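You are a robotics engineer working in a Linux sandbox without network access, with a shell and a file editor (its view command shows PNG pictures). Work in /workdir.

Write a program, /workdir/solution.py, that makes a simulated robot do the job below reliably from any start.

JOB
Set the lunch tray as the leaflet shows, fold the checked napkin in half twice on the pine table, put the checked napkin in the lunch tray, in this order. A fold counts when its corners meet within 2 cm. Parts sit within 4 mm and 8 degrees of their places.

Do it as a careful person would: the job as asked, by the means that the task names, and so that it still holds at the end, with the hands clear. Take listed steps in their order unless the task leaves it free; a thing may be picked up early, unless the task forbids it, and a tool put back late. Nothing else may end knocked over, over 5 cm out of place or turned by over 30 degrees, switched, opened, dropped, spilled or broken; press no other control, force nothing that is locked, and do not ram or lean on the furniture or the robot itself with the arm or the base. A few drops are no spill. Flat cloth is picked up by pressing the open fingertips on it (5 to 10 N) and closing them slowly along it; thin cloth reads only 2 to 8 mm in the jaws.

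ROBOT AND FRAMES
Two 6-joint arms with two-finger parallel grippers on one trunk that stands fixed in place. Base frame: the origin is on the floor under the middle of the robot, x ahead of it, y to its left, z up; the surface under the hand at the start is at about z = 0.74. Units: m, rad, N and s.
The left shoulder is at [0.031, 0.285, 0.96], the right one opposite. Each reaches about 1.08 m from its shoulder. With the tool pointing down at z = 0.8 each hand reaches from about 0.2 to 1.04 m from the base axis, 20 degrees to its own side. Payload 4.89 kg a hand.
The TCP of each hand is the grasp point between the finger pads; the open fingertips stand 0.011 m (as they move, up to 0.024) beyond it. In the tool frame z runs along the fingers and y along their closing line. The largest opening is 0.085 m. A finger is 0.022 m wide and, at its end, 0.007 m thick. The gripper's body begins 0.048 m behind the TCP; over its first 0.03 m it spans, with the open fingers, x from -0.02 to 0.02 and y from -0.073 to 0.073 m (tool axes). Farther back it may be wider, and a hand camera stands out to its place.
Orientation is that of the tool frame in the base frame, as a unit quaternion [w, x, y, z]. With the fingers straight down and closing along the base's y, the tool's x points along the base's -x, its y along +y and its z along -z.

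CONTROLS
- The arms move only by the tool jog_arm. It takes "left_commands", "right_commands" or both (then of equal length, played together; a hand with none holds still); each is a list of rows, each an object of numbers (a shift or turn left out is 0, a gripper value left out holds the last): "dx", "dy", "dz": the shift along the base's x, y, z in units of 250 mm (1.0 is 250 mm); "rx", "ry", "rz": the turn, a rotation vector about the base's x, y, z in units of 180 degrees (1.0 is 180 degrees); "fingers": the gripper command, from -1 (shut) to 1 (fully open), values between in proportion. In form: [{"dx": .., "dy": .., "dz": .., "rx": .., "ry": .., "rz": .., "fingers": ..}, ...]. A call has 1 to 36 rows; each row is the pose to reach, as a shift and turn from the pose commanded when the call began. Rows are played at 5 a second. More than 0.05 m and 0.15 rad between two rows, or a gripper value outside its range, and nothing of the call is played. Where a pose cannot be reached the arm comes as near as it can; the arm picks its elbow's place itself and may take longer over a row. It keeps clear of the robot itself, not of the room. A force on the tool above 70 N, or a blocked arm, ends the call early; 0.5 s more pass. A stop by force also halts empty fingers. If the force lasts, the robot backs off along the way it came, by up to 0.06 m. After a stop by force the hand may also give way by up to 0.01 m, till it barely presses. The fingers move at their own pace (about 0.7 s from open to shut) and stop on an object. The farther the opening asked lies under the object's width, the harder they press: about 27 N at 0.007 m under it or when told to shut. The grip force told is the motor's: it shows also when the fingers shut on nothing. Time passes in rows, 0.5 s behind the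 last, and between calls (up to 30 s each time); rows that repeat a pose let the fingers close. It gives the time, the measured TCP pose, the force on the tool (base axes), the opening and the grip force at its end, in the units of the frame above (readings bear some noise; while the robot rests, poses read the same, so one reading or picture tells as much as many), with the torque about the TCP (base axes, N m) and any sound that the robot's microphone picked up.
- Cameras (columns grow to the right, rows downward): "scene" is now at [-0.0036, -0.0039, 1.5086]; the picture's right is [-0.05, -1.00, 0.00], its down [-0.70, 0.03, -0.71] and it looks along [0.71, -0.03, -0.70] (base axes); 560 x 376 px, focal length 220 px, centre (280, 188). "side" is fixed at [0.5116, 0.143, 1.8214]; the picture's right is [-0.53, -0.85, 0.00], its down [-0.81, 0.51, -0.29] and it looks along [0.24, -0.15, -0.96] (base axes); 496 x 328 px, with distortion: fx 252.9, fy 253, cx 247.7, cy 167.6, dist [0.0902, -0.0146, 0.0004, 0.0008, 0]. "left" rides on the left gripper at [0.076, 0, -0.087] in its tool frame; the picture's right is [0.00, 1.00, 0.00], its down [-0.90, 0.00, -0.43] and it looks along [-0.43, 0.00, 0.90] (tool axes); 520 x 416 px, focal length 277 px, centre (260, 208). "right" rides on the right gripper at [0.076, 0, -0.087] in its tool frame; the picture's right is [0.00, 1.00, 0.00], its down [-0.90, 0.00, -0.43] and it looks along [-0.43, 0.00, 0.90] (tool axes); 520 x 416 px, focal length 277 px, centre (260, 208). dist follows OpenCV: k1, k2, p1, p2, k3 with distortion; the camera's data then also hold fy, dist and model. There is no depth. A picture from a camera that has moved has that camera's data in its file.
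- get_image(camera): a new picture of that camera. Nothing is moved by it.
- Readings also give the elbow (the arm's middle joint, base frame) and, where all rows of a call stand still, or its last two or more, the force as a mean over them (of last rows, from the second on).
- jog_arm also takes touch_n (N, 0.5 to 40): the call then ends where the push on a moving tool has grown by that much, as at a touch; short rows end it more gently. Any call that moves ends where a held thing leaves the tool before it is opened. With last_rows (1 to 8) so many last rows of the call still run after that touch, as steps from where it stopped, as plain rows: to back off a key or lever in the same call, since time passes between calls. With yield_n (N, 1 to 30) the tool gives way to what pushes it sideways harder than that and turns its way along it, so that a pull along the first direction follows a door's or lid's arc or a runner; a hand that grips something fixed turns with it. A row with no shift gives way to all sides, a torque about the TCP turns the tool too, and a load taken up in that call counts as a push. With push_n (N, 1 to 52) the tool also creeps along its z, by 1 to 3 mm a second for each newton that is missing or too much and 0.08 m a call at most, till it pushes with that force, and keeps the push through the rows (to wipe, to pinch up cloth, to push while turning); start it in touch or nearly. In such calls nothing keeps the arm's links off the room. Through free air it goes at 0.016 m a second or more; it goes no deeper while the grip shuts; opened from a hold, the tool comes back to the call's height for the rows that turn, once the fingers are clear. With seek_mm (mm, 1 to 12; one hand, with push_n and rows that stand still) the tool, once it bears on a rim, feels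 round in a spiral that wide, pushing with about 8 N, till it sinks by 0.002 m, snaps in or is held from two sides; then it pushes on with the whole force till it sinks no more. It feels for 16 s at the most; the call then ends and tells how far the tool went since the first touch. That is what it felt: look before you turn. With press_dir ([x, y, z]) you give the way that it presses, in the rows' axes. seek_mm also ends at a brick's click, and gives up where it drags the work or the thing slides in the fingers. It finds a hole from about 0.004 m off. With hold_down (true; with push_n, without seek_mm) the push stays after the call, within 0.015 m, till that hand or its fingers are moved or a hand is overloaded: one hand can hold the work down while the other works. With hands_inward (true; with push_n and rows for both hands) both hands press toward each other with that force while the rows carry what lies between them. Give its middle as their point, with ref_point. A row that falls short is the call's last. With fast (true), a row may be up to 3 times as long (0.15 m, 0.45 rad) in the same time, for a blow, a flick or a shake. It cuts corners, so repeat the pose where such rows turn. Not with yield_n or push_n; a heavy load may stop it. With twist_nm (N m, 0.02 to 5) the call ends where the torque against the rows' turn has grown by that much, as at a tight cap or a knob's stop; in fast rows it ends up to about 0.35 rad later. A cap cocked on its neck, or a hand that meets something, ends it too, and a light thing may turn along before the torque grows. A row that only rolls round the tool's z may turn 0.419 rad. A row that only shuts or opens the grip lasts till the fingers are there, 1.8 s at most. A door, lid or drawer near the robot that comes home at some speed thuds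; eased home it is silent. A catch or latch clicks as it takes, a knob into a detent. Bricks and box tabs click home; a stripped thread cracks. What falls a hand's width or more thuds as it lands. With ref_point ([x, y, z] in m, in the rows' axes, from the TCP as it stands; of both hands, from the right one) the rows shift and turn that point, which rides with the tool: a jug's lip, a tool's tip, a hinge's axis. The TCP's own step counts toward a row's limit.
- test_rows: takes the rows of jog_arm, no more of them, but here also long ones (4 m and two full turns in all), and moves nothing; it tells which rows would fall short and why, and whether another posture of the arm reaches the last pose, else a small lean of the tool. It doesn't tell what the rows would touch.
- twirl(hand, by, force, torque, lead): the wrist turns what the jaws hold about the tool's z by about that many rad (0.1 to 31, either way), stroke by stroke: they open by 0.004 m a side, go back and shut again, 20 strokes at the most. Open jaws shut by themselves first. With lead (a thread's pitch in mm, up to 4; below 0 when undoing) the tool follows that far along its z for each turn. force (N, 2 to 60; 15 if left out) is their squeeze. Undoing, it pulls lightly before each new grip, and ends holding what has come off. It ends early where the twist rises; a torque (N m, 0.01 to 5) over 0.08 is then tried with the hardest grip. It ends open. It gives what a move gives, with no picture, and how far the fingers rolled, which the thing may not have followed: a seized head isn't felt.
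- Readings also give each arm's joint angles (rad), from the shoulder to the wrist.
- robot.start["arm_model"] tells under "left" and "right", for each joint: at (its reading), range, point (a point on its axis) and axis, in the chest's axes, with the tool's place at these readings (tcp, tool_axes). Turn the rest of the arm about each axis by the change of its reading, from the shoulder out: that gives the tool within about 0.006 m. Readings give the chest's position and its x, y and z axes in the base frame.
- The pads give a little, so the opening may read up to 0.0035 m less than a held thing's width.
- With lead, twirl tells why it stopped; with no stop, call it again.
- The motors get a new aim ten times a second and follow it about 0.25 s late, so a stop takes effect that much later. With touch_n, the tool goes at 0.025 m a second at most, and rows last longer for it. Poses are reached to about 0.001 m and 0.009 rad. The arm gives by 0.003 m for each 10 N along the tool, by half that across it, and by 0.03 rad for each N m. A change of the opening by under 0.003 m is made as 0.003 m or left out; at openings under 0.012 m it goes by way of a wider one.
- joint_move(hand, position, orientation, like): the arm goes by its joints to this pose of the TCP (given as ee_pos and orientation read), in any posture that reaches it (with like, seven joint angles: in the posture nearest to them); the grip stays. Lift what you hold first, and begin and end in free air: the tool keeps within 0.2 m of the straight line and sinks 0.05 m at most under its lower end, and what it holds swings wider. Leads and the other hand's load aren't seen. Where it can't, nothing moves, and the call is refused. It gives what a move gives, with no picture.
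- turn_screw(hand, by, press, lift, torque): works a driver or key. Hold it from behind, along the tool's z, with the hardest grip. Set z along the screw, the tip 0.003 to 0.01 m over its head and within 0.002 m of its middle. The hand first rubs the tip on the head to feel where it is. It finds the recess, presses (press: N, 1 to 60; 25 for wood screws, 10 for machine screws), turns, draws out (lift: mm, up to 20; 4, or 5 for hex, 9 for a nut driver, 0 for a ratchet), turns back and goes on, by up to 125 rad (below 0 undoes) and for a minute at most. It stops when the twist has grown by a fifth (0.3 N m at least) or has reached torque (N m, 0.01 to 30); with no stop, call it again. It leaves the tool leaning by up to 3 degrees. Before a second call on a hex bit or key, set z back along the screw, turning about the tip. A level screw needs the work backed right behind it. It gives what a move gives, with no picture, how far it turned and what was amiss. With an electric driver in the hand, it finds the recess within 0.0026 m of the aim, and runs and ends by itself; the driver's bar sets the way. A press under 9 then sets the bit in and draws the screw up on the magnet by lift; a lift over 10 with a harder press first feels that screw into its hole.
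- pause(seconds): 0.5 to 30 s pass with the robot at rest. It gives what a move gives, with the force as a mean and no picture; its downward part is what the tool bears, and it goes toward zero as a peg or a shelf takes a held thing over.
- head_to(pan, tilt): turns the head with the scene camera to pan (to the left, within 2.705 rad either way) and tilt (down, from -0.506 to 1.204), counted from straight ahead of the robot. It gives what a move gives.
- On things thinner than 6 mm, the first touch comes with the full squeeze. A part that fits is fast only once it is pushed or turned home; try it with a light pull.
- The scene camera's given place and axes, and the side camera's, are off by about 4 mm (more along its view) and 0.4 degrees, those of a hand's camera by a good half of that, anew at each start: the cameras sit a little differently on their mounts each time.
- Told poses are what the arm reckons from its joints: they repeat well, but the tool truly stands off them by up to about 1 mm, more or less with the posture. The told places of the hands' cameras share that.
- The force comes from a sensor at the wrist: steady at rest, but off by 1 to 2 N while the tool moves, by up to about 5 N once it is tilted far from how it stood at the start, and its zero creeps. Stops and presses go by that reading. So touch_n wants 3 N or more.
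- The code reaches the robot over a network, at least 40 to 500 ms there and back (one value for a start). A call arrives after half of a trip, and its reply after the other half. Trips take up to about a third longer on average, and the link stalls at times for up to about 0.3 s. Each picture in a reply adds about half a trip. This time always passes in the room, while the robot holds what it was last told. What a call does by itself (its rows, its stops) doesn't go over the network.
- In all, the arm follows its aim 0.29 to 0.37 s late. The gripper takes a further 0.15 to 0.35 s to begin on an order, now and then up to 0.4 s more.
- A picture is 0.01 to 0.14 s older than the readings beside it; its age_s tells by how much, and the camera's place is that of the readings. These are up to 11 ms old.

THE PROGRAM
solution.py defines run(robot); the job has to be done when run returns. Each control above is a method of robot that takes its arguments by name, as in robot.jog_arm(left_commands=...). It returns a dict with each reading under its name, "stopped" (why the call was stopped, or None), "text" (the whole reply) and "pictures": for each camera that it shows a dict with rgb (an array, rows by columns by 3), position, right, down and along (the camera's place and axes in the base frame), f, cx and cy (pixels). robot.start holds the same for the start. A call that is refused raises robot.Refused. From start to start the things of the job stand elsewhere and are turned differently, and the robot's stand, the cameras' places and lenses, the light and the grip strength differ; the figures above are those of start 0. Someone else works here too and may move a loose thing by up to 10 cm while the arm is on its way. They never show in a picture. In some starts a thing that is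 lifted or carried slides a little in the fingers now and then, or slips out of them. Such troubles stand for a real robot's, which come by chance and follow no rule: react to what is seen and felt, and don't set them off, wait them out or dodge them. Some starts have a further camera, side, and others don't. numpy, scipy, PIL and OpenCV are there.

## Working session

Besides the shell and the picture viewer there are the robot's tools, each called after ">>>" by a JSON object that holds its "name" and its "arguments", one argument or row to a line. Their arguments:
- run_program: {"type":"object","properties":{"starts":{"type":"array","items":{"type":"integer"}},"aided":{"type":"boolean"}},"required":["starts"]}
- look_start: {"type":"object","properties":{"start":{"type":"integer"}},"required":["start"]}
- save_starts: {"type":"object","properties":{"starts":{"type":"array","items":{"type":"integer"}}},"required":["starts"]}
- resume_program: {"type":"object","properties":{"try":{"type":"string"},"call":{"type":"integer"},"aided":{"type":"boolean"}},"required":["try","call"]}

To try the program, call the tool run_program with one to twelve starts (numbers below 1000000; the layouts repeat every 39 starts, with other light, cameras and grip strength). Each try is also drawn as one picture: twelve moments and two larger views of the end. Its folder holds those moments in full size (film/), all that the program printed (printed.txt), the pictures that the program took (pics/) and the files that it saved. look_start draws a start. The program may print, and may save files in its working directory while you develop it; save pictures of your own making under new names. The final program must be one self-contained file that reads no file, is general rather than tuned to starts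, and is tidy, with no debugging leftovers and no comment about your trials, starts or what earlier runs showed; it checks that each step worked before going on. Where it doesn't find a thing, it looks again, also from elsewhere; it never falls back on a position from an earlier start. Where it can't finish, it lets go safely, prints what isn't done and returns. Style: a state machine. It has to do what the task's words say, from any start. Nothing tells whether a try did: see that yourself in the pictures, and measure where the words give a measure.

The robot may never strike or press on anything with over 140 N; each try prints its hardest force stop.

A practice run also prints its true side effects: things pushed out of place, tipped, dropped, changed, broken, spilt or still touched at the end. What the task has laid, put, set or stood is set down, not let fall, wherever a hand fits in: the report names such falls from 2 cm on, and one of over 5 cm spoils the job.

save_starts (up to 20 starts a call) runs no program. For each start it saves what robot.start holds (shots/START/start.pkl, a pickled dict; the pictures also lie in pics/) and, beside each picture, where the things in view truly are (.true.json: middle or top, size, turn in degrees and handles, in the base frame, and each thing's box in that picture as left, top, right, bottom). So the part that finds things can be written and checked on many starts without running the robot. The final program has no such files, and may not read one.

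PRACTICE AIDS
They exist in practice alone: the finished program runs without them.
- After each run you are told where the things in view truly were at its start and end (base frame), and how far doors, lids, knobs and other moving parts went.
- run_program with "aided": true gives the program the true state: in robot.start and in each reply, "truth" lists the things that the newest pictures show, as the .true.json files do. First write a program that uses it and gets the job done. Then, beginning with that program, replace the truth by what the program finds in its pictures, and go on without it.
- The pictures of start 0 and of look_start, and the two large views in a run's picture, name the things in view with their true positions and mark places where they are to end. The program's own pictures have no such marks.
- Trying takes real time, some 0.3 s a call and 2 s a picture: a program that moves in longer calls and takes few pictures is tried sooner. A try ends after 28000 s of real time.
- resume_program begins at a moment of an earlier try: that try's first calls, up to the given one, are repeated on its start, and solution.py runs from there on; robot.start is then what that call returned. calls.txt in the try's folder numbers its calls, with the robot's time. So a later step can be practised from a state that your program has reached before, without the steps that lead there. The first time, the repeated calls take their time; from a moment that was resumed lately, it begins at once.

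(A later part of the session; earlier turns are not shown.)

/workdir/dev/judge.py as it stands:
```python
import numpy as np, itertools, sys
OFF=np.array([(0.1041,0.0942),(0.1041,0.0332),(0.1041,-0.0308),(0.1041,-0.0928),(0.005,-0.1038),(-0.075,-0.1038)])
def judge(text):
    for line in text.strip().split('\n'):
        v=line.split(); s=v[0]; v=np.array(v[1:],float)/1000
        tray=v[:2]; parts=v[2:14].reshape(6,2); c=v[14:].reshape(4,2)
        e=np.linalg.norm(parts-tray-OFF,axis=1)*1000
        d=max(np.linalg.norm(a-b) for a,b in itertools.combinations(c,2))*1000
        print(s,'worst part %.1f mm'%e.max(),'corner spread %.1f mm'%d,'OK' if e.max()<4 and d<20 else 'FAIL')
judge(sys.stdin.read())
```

>>> {"name": "run_program", "arguments": {
  "starts": [3031,3032,3033,3034,3035,3036,3037,3038,3039,3040,3041,3042]
}}

```text
start 3031: the program ran to its end; ended at 478 s after 189 calls; force stops 0; side effects: none; picture: runs/070_start3031/film.png
truly, at the start (base frame, m): olive jar middle [0.684, -0.154, 0.766], turned -79.0 degrees; tiramisu jar middle [0.688, -0.057, 0.771], turned -24.0 degrees; small glass middle [0.744, -0.418, 0.777], turned -143.0 degrees; lemonade bottle middle [0.981, -0.385, 0.809], turned 44.0 degrees; salt cellar middle [0.817, -0.462, 0.768], turned 100.0 degrees; pepper pot middle [0.714, -0.249, 0.768], turned 13.0 degrees; checked napkin middle [0.851, 0.169, 0.74], its own corners [[0.67, 0.32, 0.741], [0.699, -0.001, 0.741], [1.021, 0.022, 0.741], [0.992, 0.344, 0.741]], 100% lying open; pine table top [0.992, 0.03, 0.74], turned -90.0 degrees; lunch tray top [0.863, -0.173, 0.746], turned -90.0 degrees
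truly, at the end (base frame, m): olive jar middle [0.998, -0.101, 0.772], turned 168.0 degrees; tiramisu jar middle [0.998, -0.162, 0.777], turned 11.0 degrees; small glass middle [1.0, -0.226, 0.783], turned -76.0 degrees; lemonade bottle middle [0.999, -0.289, 0.815], turned 50.0 degrees; salt cellar middle [0.898, -0.299, 0.774], turned 113.0 degrees; pepper pot middle [0.819, -0.299, 0.774], turned 10.0 degrees; checked napkin middle [0.859, -0.172, 0.749], its own corners [[0.775, -0.254, 0.748], [0.782, -0.253, 0.749], [0.787, -0.253, 0.75], [0.787, -0.247, 0.747]], 27% lying open; pine table top [0.992, 0.03, 0.74], turned -90.0 degrees; lunch tray top [0.863, -0.173, 0.746], turned -90.0 degrees; lunch tray middle [0.894, -0.195, 0.754], turned -90.0 degrees

start 3032: the program ran to its end; ended at 393 s after 176 calls; force stops 0; side effects: none; picture: runs/070_start3032/film.png
truly, at the start (base frame, m): olive jar middle [0.62, -0.094, 0.766], turned 97.0 degrees; tiramisu jar middle [0.655, 0.078, 0.771], turned 8.0 degrees; small glass middle [0.891, -0.256, 0.777], turned 60.0 degrees; lemonade bottle middle [0.677, -0.243, 0.809], turned -126.0 degrees; salt cellar middle [0.784, -0.227, 0.768], turned 170.0 degrees; pepper pot middle [0.752, -0.359, 0.768], turned 155.0 degrees; checked napkin middle [0.785, 0.318, 0.74], its own corners [[0.624, 0.489, 0.741], [0.616, 0.166, 0.741], [0.938, 0.152, 0.741], [0.946, 0.475, 0.741]], 100% lying open; pine table top [0.942, 0.18, 0.74], turned -90.0 degrees; lunch tray top [0.813, -0.023, 0.746], turned -90.0 degrees; lunch tray middle [0.844, -0.045, 0.754], turned -90.0 degrees
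truly, at the end (base frame, m): olive jar middle [0.949, 0.048, 0.772], turned 100.0 degrees; tiramisu jar middle [0.948, -0.012, 0.777], turned 30.0 degrees; small glass middle [0.949, -0.077, 0.783], turned 111.0 degrees; lemonade bottle middle [0.949, -0.139, 0.815], turned -119.0 degrees; salt cellar middle [0.85, -0.149, 0.774], turned 176.0 degrees; pepper pot middle [0.771, -0.15, 0.774], turned 172.0 degrees; checked napkin middle [0.807, -0.023, 0.749], its own corners [[0.723, -0.103, 0.748], [0.729, -0.101, 0.749], [0.733, -0.1, 0.75], [0.735, -0.097, 0.747]], 27% lying open; pine table top [0.942, 0.18, 0.74], turned -90.0 degrees; lunch tray top [0.813, -0.023, 0.746], turned -90.0 degrees; lunch tray middle [0.844, -0.045, 0.754], turned -90.0 degrees

start 3033: the program ran to its end; ended at 429 s after 159 calls; force stops 0; side effects: none; picture: runs/070_start3033/film.png
truly, at the start (base frame, m): olive jar middle [0.607, -0.153, 0.766], turned -106.0 degrees; tiramisu jar middle [0.584, -0.238, 0.771], turned 163.0 degrees; small glass middle [0.678, -0.473, 0.777], turned -105.0 degrees; lemonade bottle middle [0.818, -0.486, 0.809], turned 110.0 degrees; salt cellar middle [0.626, -0.371, 0.768], turned 4.0 degrees; pepper pot middle [0.908, -0.375, 0.768], turned 63.0 degrees; checked napkin middle [0.769, 0.175, 0.74], its own corners [[0.546, 0.252, 0.741], [0.688, -0.038, 0.741], [0.981, 0.099, 0.741], [0.838, 0.389, 0.741]], 100% lying open; pine table top [0.892, 0.03, 0.74], turned -90.0 degrees; lunch tray top [0.763, -0.173, 0.746], turned -90.0 degrees; lunch tray middle [0.794, -0.195, 0.754], turned -90.0 degrees
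truly, at the end (base frame, m): olive jar middle [0.899, -0.101, 0.772], turned -122.0 degrees; tiramisu jar middle [0.899, -0.162, 0.777], turned -147.0 degrees; small glass middle [0.899, -0.225, 0.783], turned -33.0 degrees; lemonade bottle middle [0.899, -0.289, 0.815], turned 125.0 degrees; salt cellar middle [0.799, -0.299, 0.774], turned 14.0 degrees; pepper pot middle [0.719, -0.299, 0.774], turned 51.0 degrees; checked napkin middle [0.761, -0.173, 0.749], its own corners [[0.681, -0.257, 0.748], [0.686, -0.255, 0.749], [0.69, -0.255, 0.75], [0.688, -0.244, 0.747]], 26% lying open; pine table top [0.892, 0.03, 0.74], turned -90.0 degrees; lunch tray top [0.763, -0.173, 0.746], turned -90.0 degrees; lunch tray middle [0.794, -0.195, 0.754], turned -90.0 degrees

start 3034: the program ran to its end; ended at 411 s after 173 calls; force stops 0; side effects: none; picture: runs/070_start3034/film.png
truly, at the start (base frame, m): olive jar middle [0.694, -0.19, 0.766], turned -62.0 degrees; tiramisu jar middle [0.695, -0.013, 0.771], turned 65.0 degrees; small glass middle [0.71, -0.345, 0.777], turned 142.0 degrees; lemonade bottle middle [0.928, -0.331, 0.809], turned 63.0 degrees; salt cellar middle [0.824, -0.32, 0.768], turned 38.0 degrees; pepper pot middle [0.794, -0.374, 0.768], turned 11.0 degrees; checked napkin middle [0.837, 0.266, 0.74], its own corners [[0.689, 0.45, 0.741], [0.657, 0.128, 0.741], [0.977, 0.09, 0.741], [1.01, 0.411, 0.741]], 100% lying open; pine table top [0.992, 0.08, 0.74], turned -90.0 degrees; lunch tray top [0.863, -0.123, 0.746], turned -90.0 degrees
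truly, at the end (base frame, m): olive jar middle [0.998, -0.051, 0.772], turned -56.0 degrees; tiramisu jar middle [0.998, -0.112, 0.777], turned 88.0 degrees; small glass middle [0.999, -0.176, 0.783], turned -159.0 degrees; lemonade bottle middle [0.999, -0.238, 0.815], turned 69.0 degrees; salt cellar middle [0.9, -0.248, 0.774], turned 9.0 degrees; pepper pot middle [0.819, -0.25, 0.774], turned 21.0 degrees; checked napkin middle [0.857, -0.124, 0.749], its own corners [[0.774, -0.206, 0.748], [0.78, -0.204, 0.749], [0.785, -0.204, 0.75], [0.783, -0.196, 0.747]], 27% lying open; pine table top [0.992, 0.08, 0.74], turned -90.0 degrees; lunch tray top [0.863, -0.123, 0.746], turned -90.0 degrees; lunch tray middle [0.894, -0.145, 0.754], turned -90.0 degrees

start 3035: the program ran to its end; ended at 417 s after 158 calls; force stops 0; side effects: none; picture: runs/070_start3035/film.png
truly, at the start (base frame, m): olive jar middle [0.531, -0.152, 0.766], turned 35.0 degrees; tiramisu jar middle [0.56, -0.057, 0.771], turned -86.0 degrees; small glass middle [0.542, -0.422, 0.777], turned -6.0 degrees; lemonade bottle middle [0.66, -0.379, 0.809], turned -22.0 degrees; salt cellar middle [0.841, -0.396, 0.768], turned -144.0 degrees; pepper pot middle [0.571, -0.244, 0.768], turned 174.0 degrees; checked napkin middle [0.711, 0.188, 0.74], its own corners [[0.609, 0.401, 0.741], [0.504, 0.096, 0.741], [0.807, -0.016, 0.741], [0.912, 0.29, 0.741]], 100% lying open; pine table top [0.842, 0.03, 0.74], turned -90.0 degrees; lunch tray top [0.713, -0.173, 0.746], turned -90.0 degrees; lunch tray middle [0.744, -0.195, 0.754], turned -90.0 degrees
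truly, at the end (base frame, m): olive jar middle [0.848, -0.102, 0.772], turned 29.0 degrees; tiramisu jar middle [0.848, -0.163, 0.777], turned -54.0 degrees; small glass middle [0.848, -0.227, 0.783], turned 63.0 degrees; lemonade bottle middle [0.847, -0.289, 0.815], turned -12.0 degrees; salt cellar middle [0.749, -0.299, 0.774], turned -138.0 degrees; pepper pot middle [0.669, -0.299, 0.774], turned 163.0 degrees; checked napkin middle [0.708, -0.171, 0.749], its own corners [[0.625, -0.253, 0.748], [0.635, -0.253, 0.748], [0.636, -0.251, 0.75], [0.636, -0.247, 0.747]], 27% lying open; pine table top [0.842, 0.03, 0.74], turned -90.0 degrees; lunch tray top [0.713, -0.173, 0.746], turned -90.0 degrees; lunch tray middle [0.744, -0.195, 0.754], turned -90.0 degrees

start 3036: the program ran to its end; ended at 438 s after 181 calls; force stops 0; side effects: none; picture: runs/070_start3036/film.png
truly, at the start (base frame, m): olive jar middle [0.61, -0.208, 0.766], turned -94.0 degrees; tiramisu jar middle [0.596, -0.089, 0.771], turned 36.0 degrees; small glass middle [0.614, -0.403, 0.777], turned 170.0 degrees; lemonade bottle middle [0.863, -0.429, 0.809], turned -166.0 degrees; salt cellar middle [0.727, -0.468, 0.768], turned -23.0 degrees; pepper pot middle [0.58, -0.269, 0.768], turned 69.0 degrees; checked napkin middle [0.769, 0.173, 0.74], its own corners [[0.619, 0.356, 0.741], [0.59, 0.034, 0.741], [0.911, -0.002, 0.741], [0.94, 0.32, 0.741]], 100% lying open; pine table top [0.892, 0.03, 0.74], turned -90.0 degrees; lunch tray top [0.763, -0.173, 0.746], turned -90.0 degrees; lunch tray middle [0.794, -0.195, 0.754], turned -90.0 degrees
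truly, at the end (base frame, m): olive jar middle [0.899, -0.101, 0.772], turned -133.0 degrees; tiramisu jar middle [0.898, -0.162, 0.777], turned 72.0 degrees; small glass middle [0.9, -0.225, 0.783], turned -129.0 degrees; lemonade bottle middle [0.899, -0.286, 0.815], turned -156.0 degrees; salt cellar middle [0.8, -0.299, 0.774], turned -7.0 degrees; pepper pot middle [0.721, -0.298, 0.774], turned 66.0 degrees; checked napkin middle [0.76, -0.173, 0.75], its own corners [[0.679, -0.255, 0.748], [0.686, -0.255, 0.749], [0.689, -0.254, 0.75], [0.687, -0.246, 0.747]], 27% lying open; pine table top [0.892, 0.03, 0.74], turned -90.0 degrees; lunch tray top [0.763, -0.173, 0.746], turned -90.0 degrees; lunch tray middle [0.794, -0.195, 0.754], turned -90.0 degrees
The small glass is not in the hand; looking for it.

start 3037: the program ran to its end; ended at 422 s after 176 calls; force stops 0; side effects: none; picture: runs/070_start3037/film.png
truly, at the start (base frame, m): olive jar middle [0.604, -0.337, 0.766], turned -100.0 degrees; tiramisu jar middle [0.589, 0.03, 0.771], turned 153.0 degrees; small glass middle [0.602, -0.224, 0.777], turned -168.0 degrees; lemonade bottle middle [0.82, -0.347, 0.809], turned 0.0 degrees; salt cellar middle [0.705, -0.269, 0.768], turned -109.0 degrees; pepper pot middle [0.608, -0.15, 0.768], turned -99.0 degrees; checked napkin middle [0.77, 0.262, 0.74], its own corners [[0.652, 0.467, 0.741], [0.571, 0.154, 0.741], [0.881, 0.066, 0.741], [0.963, 0.379, 0.741]], 100% lying open; pine table top [0.892, 0.13, 0.74], turned -90.0 degrees; lunch tray top [0.763, -0.073, 0.746], turned -90.0 degrees; lunch tray middle [0.794, -0.095, 0.754], turned -90.0 degrees
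truly, at the end (base frame, m): olive jar middle [0.898, -0.002, 0.772], turned -76.0 degrees; tiramisu jar middle [0.899, -0.062, 0.777], turned 179.0 degrees; small glass middle [0.899, -0.126, 0.783], turned -139.0 degrees; lemonade bottle middle [0.898, -0.189, 0.815], turned 12.0 degrees; salt cellar middle [0.8, -0.199, 0.774], turned -103.0 degrees; pepper pot middle [0.72, -0.199, 0.774], turned -97.0 degrees; checked napkin middle [0.759, -0.073, 0.749], its own corners [[0.676, -0.155, 0.748], [0.683, -0.152, 0.749], [0.687, -0.151, 0.75], [0.685, -0.147, 0.747]], 27% lying open; pine table top [0.892, 0.13, 0.74], turned -90.0 degrees; lunch tray top [0.763, -0.073, 0.746], turned -90.0 degrees; lunch tray middle [0.794, -0.095, 0.754], turned -90.0 degrees
The pepper pot is not in the hand; looking for it.
The pepper pot is not in the hand; looking for it.

start 3038: the program ran to its end; ended at 437 s after 180 calls; force stops 0; side effects: none; picture: runs/070_start3038/film.png
truly, at the start (base frame, m): olive jar middle [0.655, -0.33, 0.766], turned -163.0 degrees; tiramisu jar middle [0.624, -0.239, 0.771], turned -17.0 degrees; small glass middle [0.65, -0.418, 0.777], turned 71.0 degrees; lemonade bottle middle [0.936, -0.411, 0.809], turned 0.0 degrees; salt cellar middle [0.746, -0.423, 0.768], turned -155.0 degrees; pepper pot middle [0.816, -0.396, 0.768], turned -75.0 degrees; checked napkin middle [0.826, 0.21, 0.74], its own corners [[0.718, 0.421, 0.741], [0.621, 0.112, 0.741], [0.927, 0.009, 0.741], [1.024, 0.317, 0.741]], 100% lying open; pine table top [0.942, 0.03, 0.74], turned -90.0 degrees; lunch tray top [0.813, -0.173, 0.746], turned -90.0 degrees; lunch tray middle [0.844, -0.195, 0.754], turned -90.0 degrees
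truly, at the end (base frame, m): olive jar middle [0.949, -0.101, 0.772], turned 152.0 degrees; tiramisu jar middle [0.948, -0.162, 0.777], turned 75.0 degrees; small glass middle [0.949, -0.225, 0.783], turned 140.0 degrees; lemonade bottle middle [0.948, -0.287, 0.815], turned 8.0 degrees; salt cellar middle [0.85, -0.299, 0.774], turned -145.0 degrees; pepper pot middle [0.769, -0.299, 0.774], turned -79.0 degrees; checked napkin middle [0.807, -0.172, 0.749], its own corners [[0.725, -0.256, 0.748], [0.734, -0.255, 0.749], [0.739, -0.253, 0.75], [0.734, -0.247, 0.747]], 27% lying open; pine table top [0.942, 0.03, 0.74], turned -90.0 degrees; lunch tray top [0.813, -0.173, 0.746], turned -90.0 degrees; lunch tray middle [0.844, -0.195, 0.754], turned -90.0 degrees
The tiramisu jar is not in the hand; looking for it.
The pepper pot is not in the hand; looking for it.

start 3039: the program ran to its end; ended at 385 s after 169 calls; force stops 0; side effects: none; picture: runs/070_start3039/film.png
truly, at the start (base frame, m): olive jar middle [0.651, -0.23, 0.766], turned -123.0 degrees; tiramisu jar middle [0.626, -0.022, 0.771], turned 142.0 degrees; small glass middle [0.901, -0.371, 0.777], turned 19.0 degrees; lemonade bottle middle [0.818, -0.357, 0.809], turned -52.0 degrees; salt cellar middle [0.624, -0.342, 0.768], turned -139.0 degrees; pepper pot middle [0.664, -0.432, 0.768], turned 36.0 degrees; checked napkin middle [0.838, 0.209, 0.74], its own corners [[0.684, 0.388, 0.741], [0.662, 0.066, 0.741], [0.984, 0.037, 0.741], [1.006, 0.359, 0.741]], 100% lying open; pine table top [0.942, 0.08, 0.74], turned -90.0 degrees; lunch tray top [0.813, -0.123, 0.746], turned -90.0 degrees
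truly, at the end (base frame, m): olive jar middle [0.949, -0.051, 0.772], turned -112.0 degrees; tiramisu jar middle [0.949, -0.112, 0.777], turned 170.0 degrees; small glass middle [0.949, -0.176, 0.783], turned -43.0 degrees; lemonade bottle middle [0.949, -0.239, 0.815], turned -43.0 degrees; salt cellar middle [0.85, -0.249, 0.774], turned -129.0 degrees; pepper pot middle [0.769, -0.25, 0.774], turned 54.0 degrees; checked napkin middle [0.808, -0.124, 0.749], its own corners [[0.724, -0.206, 0.748], [0.73, -0.203, 0.749], [0.734, -0.203, 0.75], [0.732, -0.196, 0.747]], 27% lying open; pine table top [0.942, 0.08, 0.74], turned -90.0 degrees; lunch tray top [0.813, -0.123, 0.746], turned -90.0 degrees; lunch tray middle [0.844, -0.145, 0.754], turned -90.0 degrees; leaflet middle [1.152, -0.007, 0.873], turned -87.0 degrees

start 3040: the program ran to its end; ended at 395 s after 170 calls; force stops 0; side effects: none; picture: runs/070_start3040/film.png
truly, at the start (base frame, m): olive jar middle [0.606, -0.178, 0.766], turned -135.0 degrees; tiramisu jar middle [0.571, -0.026, 0.771], turned -90.0 degrees; small glass middle [0.651, -0.427, 0.777], turned -11.0 degrees; lemonade bottle middle [0.818, -0.455, 0.809], turned 47.0 degrees; salt cellar middle [0.576, -0.35, 0.768], turned 70.0 degrees; pepper pot middle [0.726, -0.363, 0.768], turned 39.0 degrees; checked napkin middle [0.779, 0.158, 0.74], its own corners [[0.597, 0.308, 0.741], [0.629, -0.013, 0.741], [0.951, 0.013, 0.741], [0.918, 0.335, 0.741]], 100% lying open; pine table top [0.892, 0.03, 0.74], turned -90.0 degrees; lunch tray top [0.763, -0.173, 0.746], turned -90.0 degrees; lunch tray middle [0.794, -0.195, 0.754], turned -90.0 degrees
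truly, at the end (base frame, m): olive jar middle [0.899, -0.101, 0.772], turned -133.0 degrees; tiramisu jar middle [0.899, -0.163, 0.777], turned -60.0 degrees; small glass middle [0.899, -0.225, 0.783], turned 59.0 degrees; lemonade bottle middle [0.898, -0.288, 0.815], turned 63.0 degrees; salt cellar middle [0.8, -0.299, 0.774], turned 72.0 degrees; pepper pot middle [0.72, -0.3, 0.774], turned 42.0 degrees; checked napkin middle [0.76, -0.171, 0.749], its own corners [[0.68, -0.255, 0.748], [0.685, -0.253, 0.749], [0.687, -0.25, 0.75], [0.69, -0.247, 0.747]], 27% lying open; pine table top [0.892, 0.03, 0.74], turned -90.0 degrees; lunch tray top [0.763, -0.173, 0.746], turned -90.0 degrees; lunch tray middle [0.794, -0.195, 0.754], turned -90.0 degrees

start 3041: the program ran to its end; ended at 385 s after 174 calls; force stops 0; side effects: none; picture: runs/070_start3041/film.png
truly, at the start (base frame, m): olive jar middle [0.531, -0.045, 0.766], turned 7.0 degrees; tiramisu jar middle [0.559, 0.077, 0.771], turned 177.0 degrees; small glass middle [0.57, -0.246, 0.777], turned -81.0 degrees; lemonade bottle middle [0.57, -0.33, 0.809], turned 121.0 degrees; salt cellar middle [0.686, -0.229, 0.768], turned -56.0 degrees; pepper pot middle [0.525, -0.126, 0.768], turned 15.0 degrees; checked napkin middle [0.69, 0.309, 0.74], its own corners [[0.517, 0.469, 0.741], [0.53, 0.147, 0.741], [0.853, 0.154, 0.741], [0.839, 0.477, 0.741]], 100% lying open; pine table top [0.842, 0.18, 0.74], turned -90.0 degrees; lunch tray top [0.713, -0.023, 0.746], turned -90.0 degrees; lunch tray middle [0.744, -0.045, 0.754], turned -90.0 degrees
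truly, at the end (base frame, m): olive jar middle [0.849, 0.048, 0.772], turned -7.0 degrees; tiramisu jar middle [0.849, -0.012, 0.777], turned -164.0 degrees; small glass middle [0.849, -0.076, 0.783], turned -70.0 degrees; lemonade bottle middle [0.849, -0.139, 0.815], turned 132.0 degrees; salt cellar middle [0.75, -0.149, 0.774], turned -50.0 degrees; pepper pot middle [0.67, -0.15, 0.774], turned 10.0 degrees; checked napkin middle [0.709, -0.023, 0.749], its own corners [[0.627, -0.106, 0.748], [0.634, -0.105, 0.749], [0.639, -0.104, 0.75], [0.633, -0.094, 0.747]], 27% lying open; pine table top [0.842, 0.18, 0.74], turned -90.0 degrees; lunch tray top [0.713, -0.023, 0.746], turned -90.0 degrees; lunch tray middle [0.744, -0.045, 0.754], turned -90.0 degrees
The tiramisu jar is not in the hand; looking for it.

start 3042: the program ran to its end; ended at 392 s after 169 calls; force stops 0; side effects: none; picture: runs/070_start3042/film.png
truly, at the start (base frame, m): olive jar middle [0.707, -0.302, 0.766], turned -108.0 degrees; tiramisu jar middle [0.801, -0.424, 0.771], turned -95.0 degrees; small glass middle [0.858, -0.503, 0.777], turned -84.0 degrees; lemonade bottle middle [0.932, -0.455, 0.809], turned 72.0 degrees; salt cellar middle [0.689, -0.113, 0.768], turned 22.0 degrees; pepper pot middle [0.69, -0.42, 0.768], turned -117.0 degrees; checked napkin middle [0.838, 0.132, 0.74], its own corners [[0.683, 0.311, 0.741], [0.663, -0.012, 0.741], [0.985, -0.039, 0.741], [1.005, 0.283, 0.741]], 100% lying open; pine table top [0.992, -0.02, 0.74], turned -90.0 degrees; lunch tray top [0.863, -0.223, 0.746], turned -90.0 degrees
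truly, at the end (base frame, m): olive jar middle [0.999, -0.151, 0.772], turned -97.0 degrees; tiramisu jar middle [0.999, -0.212, 0.777], turned -33.0 degrees; small glass middle [0.999, -0.277, 0.783], turned -15.0 degrees; lemonade bottle middle [0.998, -0.337, 0.815], turned 80.0 degrees; salt cellar middle [0.9, -0.35, 0.774], turned 3.0 degrees; pepper pot middle [0.819, -0.349, 0.774], turned -109.0 degrees; checked napkin middle [0.858, -0.223, 0.749], its own corners [[0.776, -0.305, 0.748], [0.78, -0.301, 0.749], [0.783, -0.301, 0.75], [0.785, -0.297, 0.747]], 27% lying open; pine table top [0.992, -0.02, 0.74], turned -90.0 degrees; lunch tray top [0.863, -0.223, 0.746], turned -90.0 degrees; lunch tray middle [0.894, -0.245, 0.754], turned -90.0 degrees
```

```bash
cd /workdir && python3 dev/judge.py <<'E'
3031 894 -195 998 -101 998 -162 1000 -226 999 -289 898 -299 819 -299 775 -254 782 -253 787 -253 787 -247
3032 844 -45 949 48 948 -12 949 -77 949 -139 850 -149 771 -150 723 -103 729 -101 733 -100 735 -97
3033 794 -195 899 -101 899 -162 899 -225 899 -289 799 -299 719 -299 681 -257 686 -255 690 -255 688 -244
3034 894 -145 998 -51 998 -112 999 -176 999 -238 900 -248 819 -250 774 -206 780 -204 785 -204 783 -196
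3035 744 -195 848 -102 848 -163 848 -227 847 -289 749 -299 669 -299 625 -253 635 -253 636 -251 636 -247
3036 794 -195 899 -101 898 -162 900 -225 899 -286 800 -299 721 -298 679 -255 686 -255 689 -254 687 -246
3037 794 -95 898 -2 899 -62 899 -126 898 -189 800 -199 720 -199 676 -155 683 -152 687 -151 685 -147
3038 844 -195 949 -101 948 -162 949 -225 948 -287 850 -299 769 -299 725 -256 734 -255 739 -253 734 -247
3039 844 -145 949 -51 949 -112 949 -176 949 -239 850 -249 769 -250 724 -206 730 -203 734 -203 732 -196
3040 794 -195 899 -101 899 -163 899 -225 898 -288 800 -299 720 -300 680 -255 685 -253 687 -250 690 -247
3041 744 -45 849 48 849 -12 849 -76 849 -139 750 -149 670 -150 627 -106 634 -105 639 -104 633 -94
3042 894 -245 999 -151 999 -212 999 -277 998 -337 900 -350 819 -349 776 -305 780 -301 783 -301 785 -297
E
```

```text
3031 worst part 1.9 mm corner spread 13.9 mm OK
3032 worst part 2.3 mm corner spread 13.4 mm OK
3033 worst part 1.5 mm corner spread 14.8 mm OK
3034 worst part 1.3 mm corner spread 13.5 mm OK
3035 worst part 1.6 mm corner spread 12.5 mm OK
3036 worst part 2.2 mm corner spread 12.0 mm OK
3037 worst part 1.2 mm corner spread 12.0 mm OK
3038 worst part 1.2 mm corner spread 14.3 mm OK
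3039 worst part 1.5 mm corner spread 12.8 mm OK
3040 worst part 1.6 mm corner spread 12.8 mm OK
3041 worst part 1.6 mm corner spread 13.4 mm OK
3042 worst part 1.6 mm corner spread 12.0 mm OK
```

>>> {"name": "run_program", "arguments": {
  "starts": [3043,3044,3045,3046,3047,3048,3049,3050,3051,3052,3053,3054]
}}

```text
start 3043: the program ran to its end; ended at 356 s after 162 calls; force stops 0; side effects: none; picture: runs/071_start3043/film.png
truly, at the start (base frame, m): olive jar middle [0.554, -0.02, 0.766], turned -29.0 degrees; tiramisu jar middle [0.531, 0.063, 0.771], turned 170.0 degrees; small glass middle [0.855, -0.295, 0.777], turned 55.0 degrees; lemonade bottle middle [0.617, -0.249, 0.809], turned 132.0 degrees; salt cellar middle [0.57, -0.083, 0.768], turned 156.0 degrees; pepper pot middle [0.534, -0.156, 0.768], turned 136.0 degrees; checked napkin middle [0.714, 0.37, 0.74], its own corners [[0.578, 0.563, 0.741], [0.525, 0.244, 0.741], [0.843, 0.185, 0.741], [0.895, 0.504, 0.741]], 100% lying open; pine table top [0.842, 0.18, 0.74], turned -90.0 degrees; lunch tray top [0.713, -0.023, 0.746], turned -90.0 degrees; lunch tray middle [0.744, -0.045, 0.754], turned -90.0 degrees
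truly, at the end (base frame, m): olive jar middle [0.849, 0.048, 0.772], turned -100.0 degrees; tiramisu jar middle [0.848, -0.012, 0.777], turned -166.0 degrees; small glass middle [0.849, -0.075, 0.783], turned 110.0 degrees; lemonade bottle middle [0.849, -0.138, 0.815], turned 140.0 degrees; salt cellar middle [0.749, -0.149, 0.774], turned 142.0 degrees; pepper pot middle [0.67, -0.149, 0.774], turned 130.0 degrees; checked napkin middle [0.71, -0.023, 0.749], its own corners [[0.628, -0.106, 0.748], [0.634, -0.104, 0.749], [0.639, -0.103, 0.75], [0.636, -0.096, 0.747]], 27% lying open; pine table top [0.842, 0.18, 0.74], turned -90.0 degrees; lunch tray top [0.713, -0.023, 0.746], turned -90.0 degrees; lunch tray middle [0.744, -0.045, 0.754], turned -90.0 degrees; leaflet middle [1.001, 0.078, 0.873], turned -92.0 degrees

start 3044: the program ran to its end; ended at 425 s after 168 calls; force stops 0; side effects: none; picture: runs/071_start3044/film.png
truly, at the start (base frame, m): olive jar middle [0.555, -0.007, 0.766], turned 163.0 degrees; tiramisu jar middle [0.675, -0.296, 0.771], turned -157.0 degrees; small glass middle [0.881, -0.418, 0.777], turned -56.0 degrees; lemonade bottle middle [0.637, -0.374, 0.809], turned 116.0 degrees; salt cellar middle [0.753, -0.314, 0.768], turned -166.0 degrees; pepper pot middle [0.531, -0.127, 0.768], turned -122.0 degrees; checked napkin middle [0.737, 0.284, 0.74], its own corners [[0.6, 0.477, 0.741], [0.549, 0.157, 0.741], [0.866, 0.1, 0.741], [0.918, 0.419, 0.741]], 100% lying open; pine table top [0.842, 0.13, 0.74], turned -90.0 degrees; lunch tray top [0.713, -0.073, 0.746], turned -90.0 degrees; red connector middle [0.527, -0.884, 0.748], turned -3.0 degrees; blue connector middle [0.573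, -0.884, 0.748], turned -3.0 degrees; yellow connector middle [0.619, -0.884, 0.748], turned -3.0 degrees
truly, at the end (base frame, m): olive jar middle [0.85, -0.001, 0.772], turned 158.0 degrees; tiramisu jar middle [0.848, -0.062, 0.777], turned 112.0 degrees; small glass middle [0.849, -0.126, 0.783], turned 5.0 degrees; lemonade bottle middle [0.849, -0.19, 0.815], turned 133.0 degrees; salt cellar middle [0.75, -0.199, 0.774], turned -152.0 degrees; pepper pot middle [0.67, -0.199, 0.774], turned -131.0 degrees; checked napkin middle [0.706, -0.074, 0.749], its own corners [[0.624, -0.155, 0.747], [0.627, -0.153, 0.749], [0.631, -0.152, 0.75], [0.634, -0.146, 0.747]], 27% lying open; pine table top [0.842, 0.13, 0.74], turned -90.0 degrees; lunch tray top [0.713, -0.073, 0.746], turned -90.0 degrees; lunch tray middle [0.744, -0.095, 0.754], turned -90.0 degrees

start 3045: the program ran to its end; ended at 427 s after 169 calls; force stops 0; side effects: none; picture: runs/071_start3045/film.png
truly, at the start (base frame, m): olive jar middle [0.659, -0.157, 0.766], turned -105.0 degrees; tiramisu jar middle [0.636, -0.045, 0.771], turned -65.0 degrees; small glass middle [0.753, -0.34, 0.777], turned 170.0 degrees; lemonade bottle middle [0.62, -0.357, 0.809], turned 137.0 degrees; salt cellar middle [0.91, -0.352, 0.768], turned -32.0 degrees; pepper pot middle [0.616, 0.129, 0.768], turned 23.0 degrees; checked napkin middle [0.856, 0.212, 0.74], its own corners [[0.673, 0.36, 0.741], [0.707, 0.04, 0.741], [1.029, 0.068, 0.741], [0.994, 0.389, 0.741]], 100% lying open; pine table top [0.942, 0.08, 0.74], turned -90.0 degrees; lunch tray top [0.813, -0.123, 0.746], turned -90.0 degrees
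truly, at the end (base frame, m): olive jar middle [0.949, -0.05, 0.772], turned -97.0 degrees; tiramisu jar middle [0.948, -0.111, 0.777], turned -37.0 degrees; small glass middle [0.948, -0.175, 0.783], turned -133.0 degrees; lemonade bottle middle [0.948, -0.236, 0.815], turned 149.0 degrees; salt cellar middle [0.85, -0.248, 0.774], turned -26.0 degrees; pepper pot middle [0.77, -0.249, 0.774], turned -9.0 degrees; checked napkin middle [0.808, -0.124, 0.75], its own corners [[0.729, -0.205, 0.747], [0.732, -0.204, 0.749], [0.733, -0.203, 0.75], [0.738, -0.2, 0.747]], 27% lying open; pine table top [0.942, 0.08, 0.74], turned -90.0 degrees; lunch tray top [0.813, -0.123, 0.746], turned -90.0 degrees; lunch tray middle [0.844, -0.145, 0.754], turned -90.0 degrees

start 3046: the program ran to its end; ended at 391 s after 170 calls; force stops 0; side effects: none; picture: runs/071_start3046/film.png
truly, at the start (base frame, m): olive jar middle [0.563, -0.043, 0.766], turned -111.0 degrees; tiramisu jar middle [0.584, 0.066, 0.771], turned 125.0 degrees; small glass middle [0.746, -0.319, 0.777], turned -148.0 degrees; lemonade bottle middle [0.881, -0.256, 0.809], turned -165.0 degrees; salt cellar middle [0.621, -0.066, 0.768], turned -88.0 degrees; pepper pot middle [0.7, -0.234, 0.768], turned 63.0 degrees; checked napkin middle [0.794, 0.347, 0.74], its own corners [[0.645, 0.531, 0.741], [0.614, 0.209, 0.741], [0.935, 0.171, 0.741], [0.966, 0.493, 0.741]], 100% lying open; pine table top [0.892, 0.18, 0.74], turned -90.0 degrees; lunch tray top [0.763, -0.023, 0.746], turned -90.0 degrees; lunch tray middle [0.794, -0.045, 0.754], turned -90.0 degrees
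truly, at the end (base frame, m): olive jar middle [0.898, 0.049, 0.772], turned 144.0 degrees; tiramisu jar middle [0.899, -0.012, 0.777], turned 146.0 degrees; small glass middle [0.899, -0.076, 0.783], turned -90.0 degrees; lemonade bottle middle [0.898, -0.138, 0.815], turned -157.0 degrees; salt cellar middle [0.801, -0.149, 0.774], turned -98.0 degrees; pepper pot middle [0.719, -0.15, 0.774], turned 71.0 degrees; checked napkin middle [0.759, -0.022, 0.749], its own corners [[0.677, -0.106, 0.748], [0.682, -0.102, 0.749], [0.687, -0.102, 0.75], [0.685, -0.095, 0.747]], 27% lying open; pine table top [0.892, 0.18, 0.74], turned -90.0 degrees; lunch tray top [0.763, -0.023, 0.746], turned -90.0 degrees; lunch tray middle [0.794, -0.045, 0.754], turned -90.0 degrees; leaflet middle [1.065, 0.09, 0.873], turned -85.0 degrees

start 3047: the program ran to its end; ended at 413 s after 171 calls; force stops 0; side effects: none; picture: runs/071_start3047/film.png
truly, at the start (base frame, m): olive jar middle [0.705, -0.044, 0.766], turned 41.0 degrees; tiramisu jar middle [0.696, -0.162, 0.771], turned 2.0 degrees; small glass middle [0.749, -0.421, 0.777], turned -67.0 degrees; lemonade bottle middle [0.74, -0.329, 0.809], turned 175.0 degrees; salt cellar middle [0.837, -0.383, 0.768], turned 132.0 degrees; pepper pot middle [0.941, -0.312, 0.768], turned -166.0 degrees; checked napkin middle [0.879, 0.207, 0.74], its own corners [[0.676, 0.329, 0.741], [0.756, 0.016, 0.741], [1.07, 0.088, 0.741], [0.991, 0.402, 0.741]], 100% lying open; pine table top [0.992, 0.08, 0.74], turned -90.0 degrees; lunch tray top [0.863, -0.123, 0.746], turned -90.0 degrees; lunch tray middle [0.894, -0.145, 0.754], turned -90.0 degrees
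truly, at the end (base frame, m): olive jar middle [0.999, -0.051, 0.772], turned 33.0 degrees; tiramisu jar middle [0.999, -0.112, 0.777], turned 37.0 degrees; small glass middle [0.999, -0.175, 0.783], turned -36.0 degrees; lemonade bottle middle [0.998, -0.239, 0.815], turned -177.0 degrees; salt cellar middle [0.899, -0.249, 0.774], turned 141.0 degrees; pepper pot middle [0.819, -0.249, 0.774], turned 152.0 degrees; checked napkin middle [0.862, -0.122, 0.749], its own corners [[0.781, -0.204, 0.748], [0.785, -0.203, 0.749], [0.789, -0.202, 0.75], [0.791, -0.195, 0.747]], 26% lying open; pine table top [0.992, 0.08, 0.74], turned -90.0 degrees; lunch tray top [0.863, -0.123, 0.746], turned -90.0 degrees; lunch tray middle [0.894, -0.145, 0.754], turned -90.0 degrees; leaflet middle [1.194, -0.01, 0.873], turned -99.0 degrees

start 3048: the program ran to its end; ended at 464 s after 170 calls; force stops 0; side effects: none; picture: runs/071_start3048/film.png
truly, at the start (base frame, m): olive jar middle [0.689, -0.285, 0.766], turned -69.0 degrees; tiramisu jar middle [0.698, -0.13, 0.771], turned -162.0 degrees; small glass middle [0.704, -0.372, 0.777], turned -97.0 degrees; lemonade bottle middle [1.003, -0.46, 0.809], turned 180.0 degrees; salt cellar middle [0.878, -0.46, 0.768], turned 176.0 degrees; pepper pot middle [0.69, -0.465, 0.768], turned -78.0 degrees; checked napkin middle [0.842, 0.131, 0.74], its own corners [[0.653, 0.272, 0.741], [0.701, -0.047, 0.741], [1.021, -0.005, 0.741], [0.972, 0.315, 0.741]], 100% lying open; pine table top [0.992, -0.02, 0.74], turned -90.0 degrees; lunch tray top [0.863, -0.223, 0.746], turned -90.0 degrees
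truly, at the end (base frame, m): olive jar middle [0.998, -0.152, 0.772], turned -133.0 degrees; tiramisu jar middle [0.999, -0.213, 0.777], turned -124.0 degrees; small glass middle [0.999, -0.276, 0.783], turned -36.0 degrees; lemonade bottle middle [0.897, -0.405, 0.764], turned -90.0 degrees; salt cellar middle [0.841, -0.507, 0.754], turned -138.0 degrees; pepper pot middle [0.69, -0.465, 0.768], turned -78.0 degrees; checked napkin middle [0.842, 0.131, 0.74], its own corners [[0.653, 0.272, 0.741], [0.701, -0.047, 0.741], [1.021, -0.005, 0.741], [0.972, 0.315, 0.741]], 100% lying open; pine table top [0.992, -0.02, 0.74], turned -90.0 degrees; lunch tray top [0.863, -0.223, 0.746], turned -90.0 degrees; lunch tray middle [0.894, -0.245, 0.754], turned -90.0 degrees
The lemonade bottle is not in the hand; looking for it.
The lemonade bottle has fallen over; standing it up.
The lemonade bottle is not in the hand; looking for it.
The lemonade bottle has fallen over; standing it up.
The lemonade bottle is not in the hand; looking for it.
The lemonade bottle has fallen over; standing it up.
The lemonade bottle is not in the hand; looking for it.
The lemonade bottle has fallen over; standing it up.
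The lemonade bottle is not in the hand; looking for it.
The lemonade bottle has fallen over; standing it up.
The lemonade bottle is not in the hand; looking for it.
The lemonade bottle has fallen over; standing it up.
The lemonade bottle is not in the hand; looking for it.
The lemonade bottle has fallen over; standing it up.
The lemonade bottle is not in the hand; looking for it.
The lemonade bottle has fallen over; standing it up.
The lemonade bottle is not in the hand; looking for it.
The lemonade bottle has fallen over; standing it up.
The lemonade bottle is not in the hand; looking for it.
The lemonade bottle has fallen over; standing it up.
The lemonade bottle is not in the hand; looking for it.
The lemonade bottle has fallen over; standing it up.
The lemonade bottle is not in the hand; looking for it.
The lemonade bottle has fallen over; standing it up.
The lemonade bottle is not in the hand; looking for it.
Stopped: the step FIND_PART keeps failing.  Not done: stand the lemonade bottle in its pocket; stand the salt cellar in its pocket; stand the pepper pot in its pocket; fold the napkin twice; put the napkin in the tray.

start 3049: the program ran to its end; ended at 446 s after 180 calls; force stops 0; side effects: none; picture: runs/071_start3049/film.png
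truly, at the start (base frame, m): olive jar middle [0.664, -0.081, 0.766], turned 2.0 degrees; tiramisu jar middle [0.621, 0.027, 0.771], turned -172.0 degrees; small glass middle [0.753, -0.282, 0.777], turned -161.0 degrees; lemonade bottle middle [0.645, -0.305, 0.809], turned 139.0 degrees; salt cellar middle [0.788, -0.362, 0.768], turned -26.0 degrees; pepper pot middle [1.029, -0.296, 0.768], turned -88.0 degrees; checked napkin middle [0.819, 0.268, 0.74], its own corners [[0.63, 0.41, 0.741], [0.677, 0.091, 0.741], [0.997, 0.131, 0.741], [0.95, 0.451, 0.741]], 100% lying open; pine table top [0.942, 0.13, 0.74], turned -90.0 degrees; lunch tray top [0.813, -0.073, 0.746], turned -90.0 degrees; lunch tray middle [0.844, -0.095, 0.754], turned -90.0 degrees
truly, at the end (base frame, m): olive jar middle [0.949, -0.002, 0.772], turned 2.0 degrees; tiramisu jar middle [0.948, -0.061, 0.777], turned -145.0 degrees; small glass middle [0.95, -0.127, 0.783], turned 164.0 degrees; lemonade bottle middle [0.948, -0.188, 0.815], turned 148.0 degrees; salt cellar middle [0.849, -0.198, 0.774], turned -12.0 degrees; pepper pot middle [0.77, -0.199, 0.774], turned -82.0 degrees; checked napkin middle [0.807, -0.074, 0.749], its own corners [[0.726, -0.154, 0.747], [0.728, -0.154, 0.749], [0.731, -0.154, 0.75], [0.736, -0.146, 0.747]], 27% lying open; pine table top [0.942, 0.13, 0.74], turned -90.0 degrees; lunch tray top [0.813, -0.073, 0.746], turned -90.0 degrees; lunch tray middle [0.844, -0.095, 0.754], turned -90.0 degrees

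start 3050: the program ran to its end; ended at 446 s after 170 calls; force stops 0; side effects: none; picture: runs/071_start3050/film.png
truly, at the start (base frame, m): olive jar middle [0.845, -0.286, 0.766], turned 148.0 degrees; tiramisu jar middle [0.658, -0.001, 0.771], turned -97.0 degrees; small glass middle [0.692, -0.254, 0.777], turned 95.0 degrees; lemonade bottle middle [0.729, -0.342, 0.809], turned -99.0 degrees; salt cellar middle [0.943, -0.252, 0.768], turned -84.0 degrees; pepper pot middle [0.605, -0.19, 0.768], turned 132.0 degrees; checked napkin middle [0.783, 0.3, 0.74], its own corners [[0.617, 0.468, 0.741], [0.617, 0.145, 0.741], [0.939, 0.139, 0.741], [0.939, 0.462, 0.741]], 100% lying open; pine table top [0.942, 0.18, 0.74], turned -90.0 degrees; lunch tray top [0.813, -0.023, 0.746], turned -90.0 degrees
truly, at the end (base frame, m): olive jar middle [0.948, 0.048, 0.772], turned 123.0 degrees; tiramisu jar middle [0.949, -0.011, 0.777], turned -69.0 degrees; small glass middle [0.949, -0.076, 0.783], turned 146.0 degrees; lemonade bottle middle [0.949, -0.138, 0.815], turned -84.0 degrees; salt cellar middle [0.85, -0.149, 0.774], turned -76.0 degrees; pepper pot middle [0.77, -0.149, 0.774], turned 134.0 degrees; checked napkin middle [0.809, -0.023, 0.749], its own corners [[0.726, -0.106, 0.748], [0.735, -0.105, 0.749], [0.738, -0.103, 0.75], [0.738, -0.097, 0.747]], 27% lying open; pine table top [0.942, 0.18, 0.74], turned -90.0 degrees; lunch tray top [0.813, -0.023, 0.746], turned -90.0 degrees; lunch tray middle [0.844, -0.045, 0.754], turned -90.0 degrees

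start 3051: the program ran to its end; ended at 400 s after 173 calls; force stops 0; side effects: none; picture: runs/071_start3051/film.png
truly, at the start (base frame, m): olive jar middle [0.664, -0.434, 0.766], turned 159.0 degrees; tiramisu jar middle [0.646, -0.243, 0.771], turned -2.0 degrees; small glass middle [0.723, -0.342, 0.777], turned 23.0 degrees; lemonade bottle middle [0.861, -0.354, 0.809], turned -94.0 degrees; salt cellar middle [0.936, -0.471, 0.768], turned -146.0 degrees; pepper pot middle [0.649, -0.147, 0.768], turned -162.0 degrees; checked napkin middle [0.773, 0.222, 0.74], its own corners [[0.61, 0.392, 0.741], [0.605, 0.069, 0.741], [0.928, 0.059, 0.741], [0.932, 0.382, 0.741]], 100% lying open; pine table top [0.942, 0.08, 0.74], turned -90.0 degrees; lunch tray top [0.813, -0.123, 0.746], turned -90.0 degrees; lunch tray middle [0.844, -0.145, 0.754], turned -90.0 degrees
truly, at the end (base frame, m): olive jar middle [0.949, -0.052, 0.772], turned -171.0 degrees; tiramisu jar middle [0.949, -0.113, 0.777], turned 55.0 degrees; small glass middle [0.949, -0.176, 0.783], turned 81.0 degrees; lemonade bottle middle [0.948, -0.238, 0.815], turned -86.0 degrees; salt cellar middle [0.85, -0.248, 0.774], turned -131.0 degrees; pepper pot middle [0.769, -0.249, 0.774], turned -172.0 degrees; checked napkin middle [0.806, -0.124, 0.749], its own corners [[0.724, -0.205, 0.748], [0.727, -0.203, 0.749], [0.731, -0.202, 0.75], [0.734, -0.197, 0.747]], 27% lying open; pine table top [0.942, 0.08, 0.74], turned -90.0 degrees; lunch tray top [0.813, -0.123, 0.746], turned -90.0 degrees; lunch tray middle [0.844, -0.145, 0.754], turned -90.0 degrees

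start 3052: the program ran to its end; ended at 350 s after 159 calls; force stops 0; side effects: none; picture: runs/071_start3052/film.png
truly, at the start (base frame, m): olive jar middle [0.597, -0.219, 0.766], turned 28.0 degrees; tiramisu jar middle [0.592, -0.079, 0.771], turned -93.0 degrees; small glass middle [0.947, -0.443, 0.777], turned -53.0 degrees; lemonade bottle middle [0.748, -0.38, 0.809], turned -124.0 degrees; salt cellar middle [0.579, -0.332, 0.768], turned 92.0 degrees; pepper pot middle [0.816, -0.476, 0.768], turned -53.0 degrees; checked napkin middle [0.737, 0.179, 0.74], its own corners [[0.543, 0.314, 0.741], [0.602, -0.004, 0.741], [0.921, 0.049, 0.741], [0.861, 0.367, 0.741]], 100% lying open; pine table top [0.892, 0.03, 0.74], turned -90.0 degrees; lunch tray top [0.763, -0.173, 0.746], turned -90.0 degrees; lunch tray middle [0.794, -0.195, 0.754], turned -90.0 degrees
truly, at the end (base frame, m): olive jar middle [0.899, -0.101, 0.772], turned 35.0 degrees; tiramisu jar middle [0.899, -0.162, 0.777], turned -58.0 degrees; small glass middle [0.899, -0.226, 0.783], turned 13.0 degrees; lemonade bottle middle [0.898, -0.288, 0.815], turned -115.0 degrees; salt cellar middle [0.799, -0.298, 0.774], turned 92.0 degrees; pepper pot middle [0.719, -0.299, 0.774], turned -40.0 degrees; checked napkin middle [0.757, -0.174, 0.75], its own corners [[0.673, -0.254, 0.748], [0.681, -0.252, 0.749], [0.682, -0.251, 0.75], [0.684, -0.247, 0.747]], 27% lying open; pine table top [0.892, 0.03, 0.74], turned -90.0 degrees; lunch tray top [0.763, -0.173, 0.746], turned -90.0 degrees; lunch tray middle [0.794, -0.195, 0.754], turned -90.0 degrees

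start 3053: the program ran to its end; ended at 388 s after 173 calls; force stops 0; side effects: none; picture: runs/071_start3053/film.png
truly, at the start (base frame, m): olive jar middle [0.631, -0.333, 0.766], turned -105.0 degrees; tiramisu jar middle [0.596, -0.091, 0.771], turned -83.0 degrees; small glass middle [0.777, -0.394, 0.777], turned 115.0 degrees; lemonade bottle middle [0.899, -0.452, 0.809], turned 117.0 degrees; salt cellar middle [0.9, -0.365, 0.768], turned 26.0 degrees; pepper pot middle [0.604, -0.178, 0.768], turned 105.0 degrees; checked napkin middle [0.773, 0.235, 0.74], its own corners [[0.584, 0.376, 0.741], [0.632, 0.057, 0.741], [0.952, 0.099, 0.741], [0.903, 0.419, 0.741]], 100% lying open; pine table top [0.892, 0.08, 0.74], turned -90.0 degrees; lunch tray top [0.763, -0.123, 0.746], turned -90.0 degrees; lunch tray middle [0.794, -0.145, 0.754], turned -90.0 degrees
truly, at the end (base frame, m): olive jar middle [0.898, -0.052, 0.772], turned -83.0 degrees; tiramisu jar middle [0.899, -0.112, 0.777], turned -73.0 degrees; small glass middle [0.899, -0.175, 0.783], turned -177.0 degrees; lemonade bottle middle [0.899, -0.237, 0.815], turned 131.0 degrees; salt cellar middle [0.799, -0.249, 0.774], turned 34.0 degrees; pepper pot middle [0.72, -0.249, 0.774], turned 98.0 degrees; checked napkin middle [0.757, -0.124, 0.75], its own corners [[0.678, -0.205, 0.748], [0.68, -0.205, 0.749], [0.681, -0.205, 0.749], [0.687, -0.197, 0.747]], 27% lying open; pine table top [0.892, 0.08, 0.74], turned -90.0 degrees; lunch tray top [0.763, -0.123, 0.746], turned -90.0 degrees; lunch tray middle [0.794, -0.145, 0.754], turned -90.0 degrees

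start 3054: the program ran to its end; ended at 425 s after 172 calls; force stops 0; side effects: none; picture: runs/071_start3054/film.png
truly, at the start (base frame, m): olive jar middle [0.698, -0.07, 0.766], turned -90.0 degrees; tiramisu jar middle [0.706, -0.006, 0.771], turned -104.0 degrees; small glass middle [0.761, -0.367, 0.777], turned 0.0 degrees; lemonade bottle middle [0.853, -0.308, 0.809], turned 100.0 degrees; salt cellar middle [0.931, -0.274, 0.768], turned -76.0 degrees; pepper pot middle [0.695, -0.166, 0.768], turned 124.0 degrees; checked napkin middle [0.874, 0.277, 0.74], its own corners [[0.759, 0.484, 0.741], [0.673, 0.172, 0.741], [0.982, 0.079, 0.741], [1.069, 0.391, 0.741]], 100% lying open; pine table top [0.992, 0.13, 0.74], turned -90.0 degrees; lunch tray top [0.863, -0.073, 0.746], turned -90.0 degrees
truly, at the end (base frame, m): olive jar middle [0.999, 0.0, 0.772], turned -120.0 degrees; tiramisu jar middle [0.998, -0.062, 0.777], turned -96.0 degrees; small glass middle [0.999, -0.125, 0.783], turned 53.0 degrees; lemonade bottle middle [0.999, -0.188, 0.815], turned 108.0 degrees; salt cellar middle [0.9, -0.199, 0.774], turned -72.0 degrees; pepper pot middle [0.819, -0.199, 0.774], turned 121.0 degrees; checked napkin middle [0.862, -0.073, 0.75], its own corners [[0.783, -0.156, 0.748], [0.788, -0.154, 0.749], [0.79, -0.155, 0.75], [0.79, -0.149, 0.747]], 27% lying open; pine table top [0.992, 0.13, 0.74], turned -90.0 degrees; lunch tray top [0.863, -0.073, 0.746], turned -90.0 degrees; lunch tray middle [0.894, -0.095, 0.754], turned -90.0 degrees
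```

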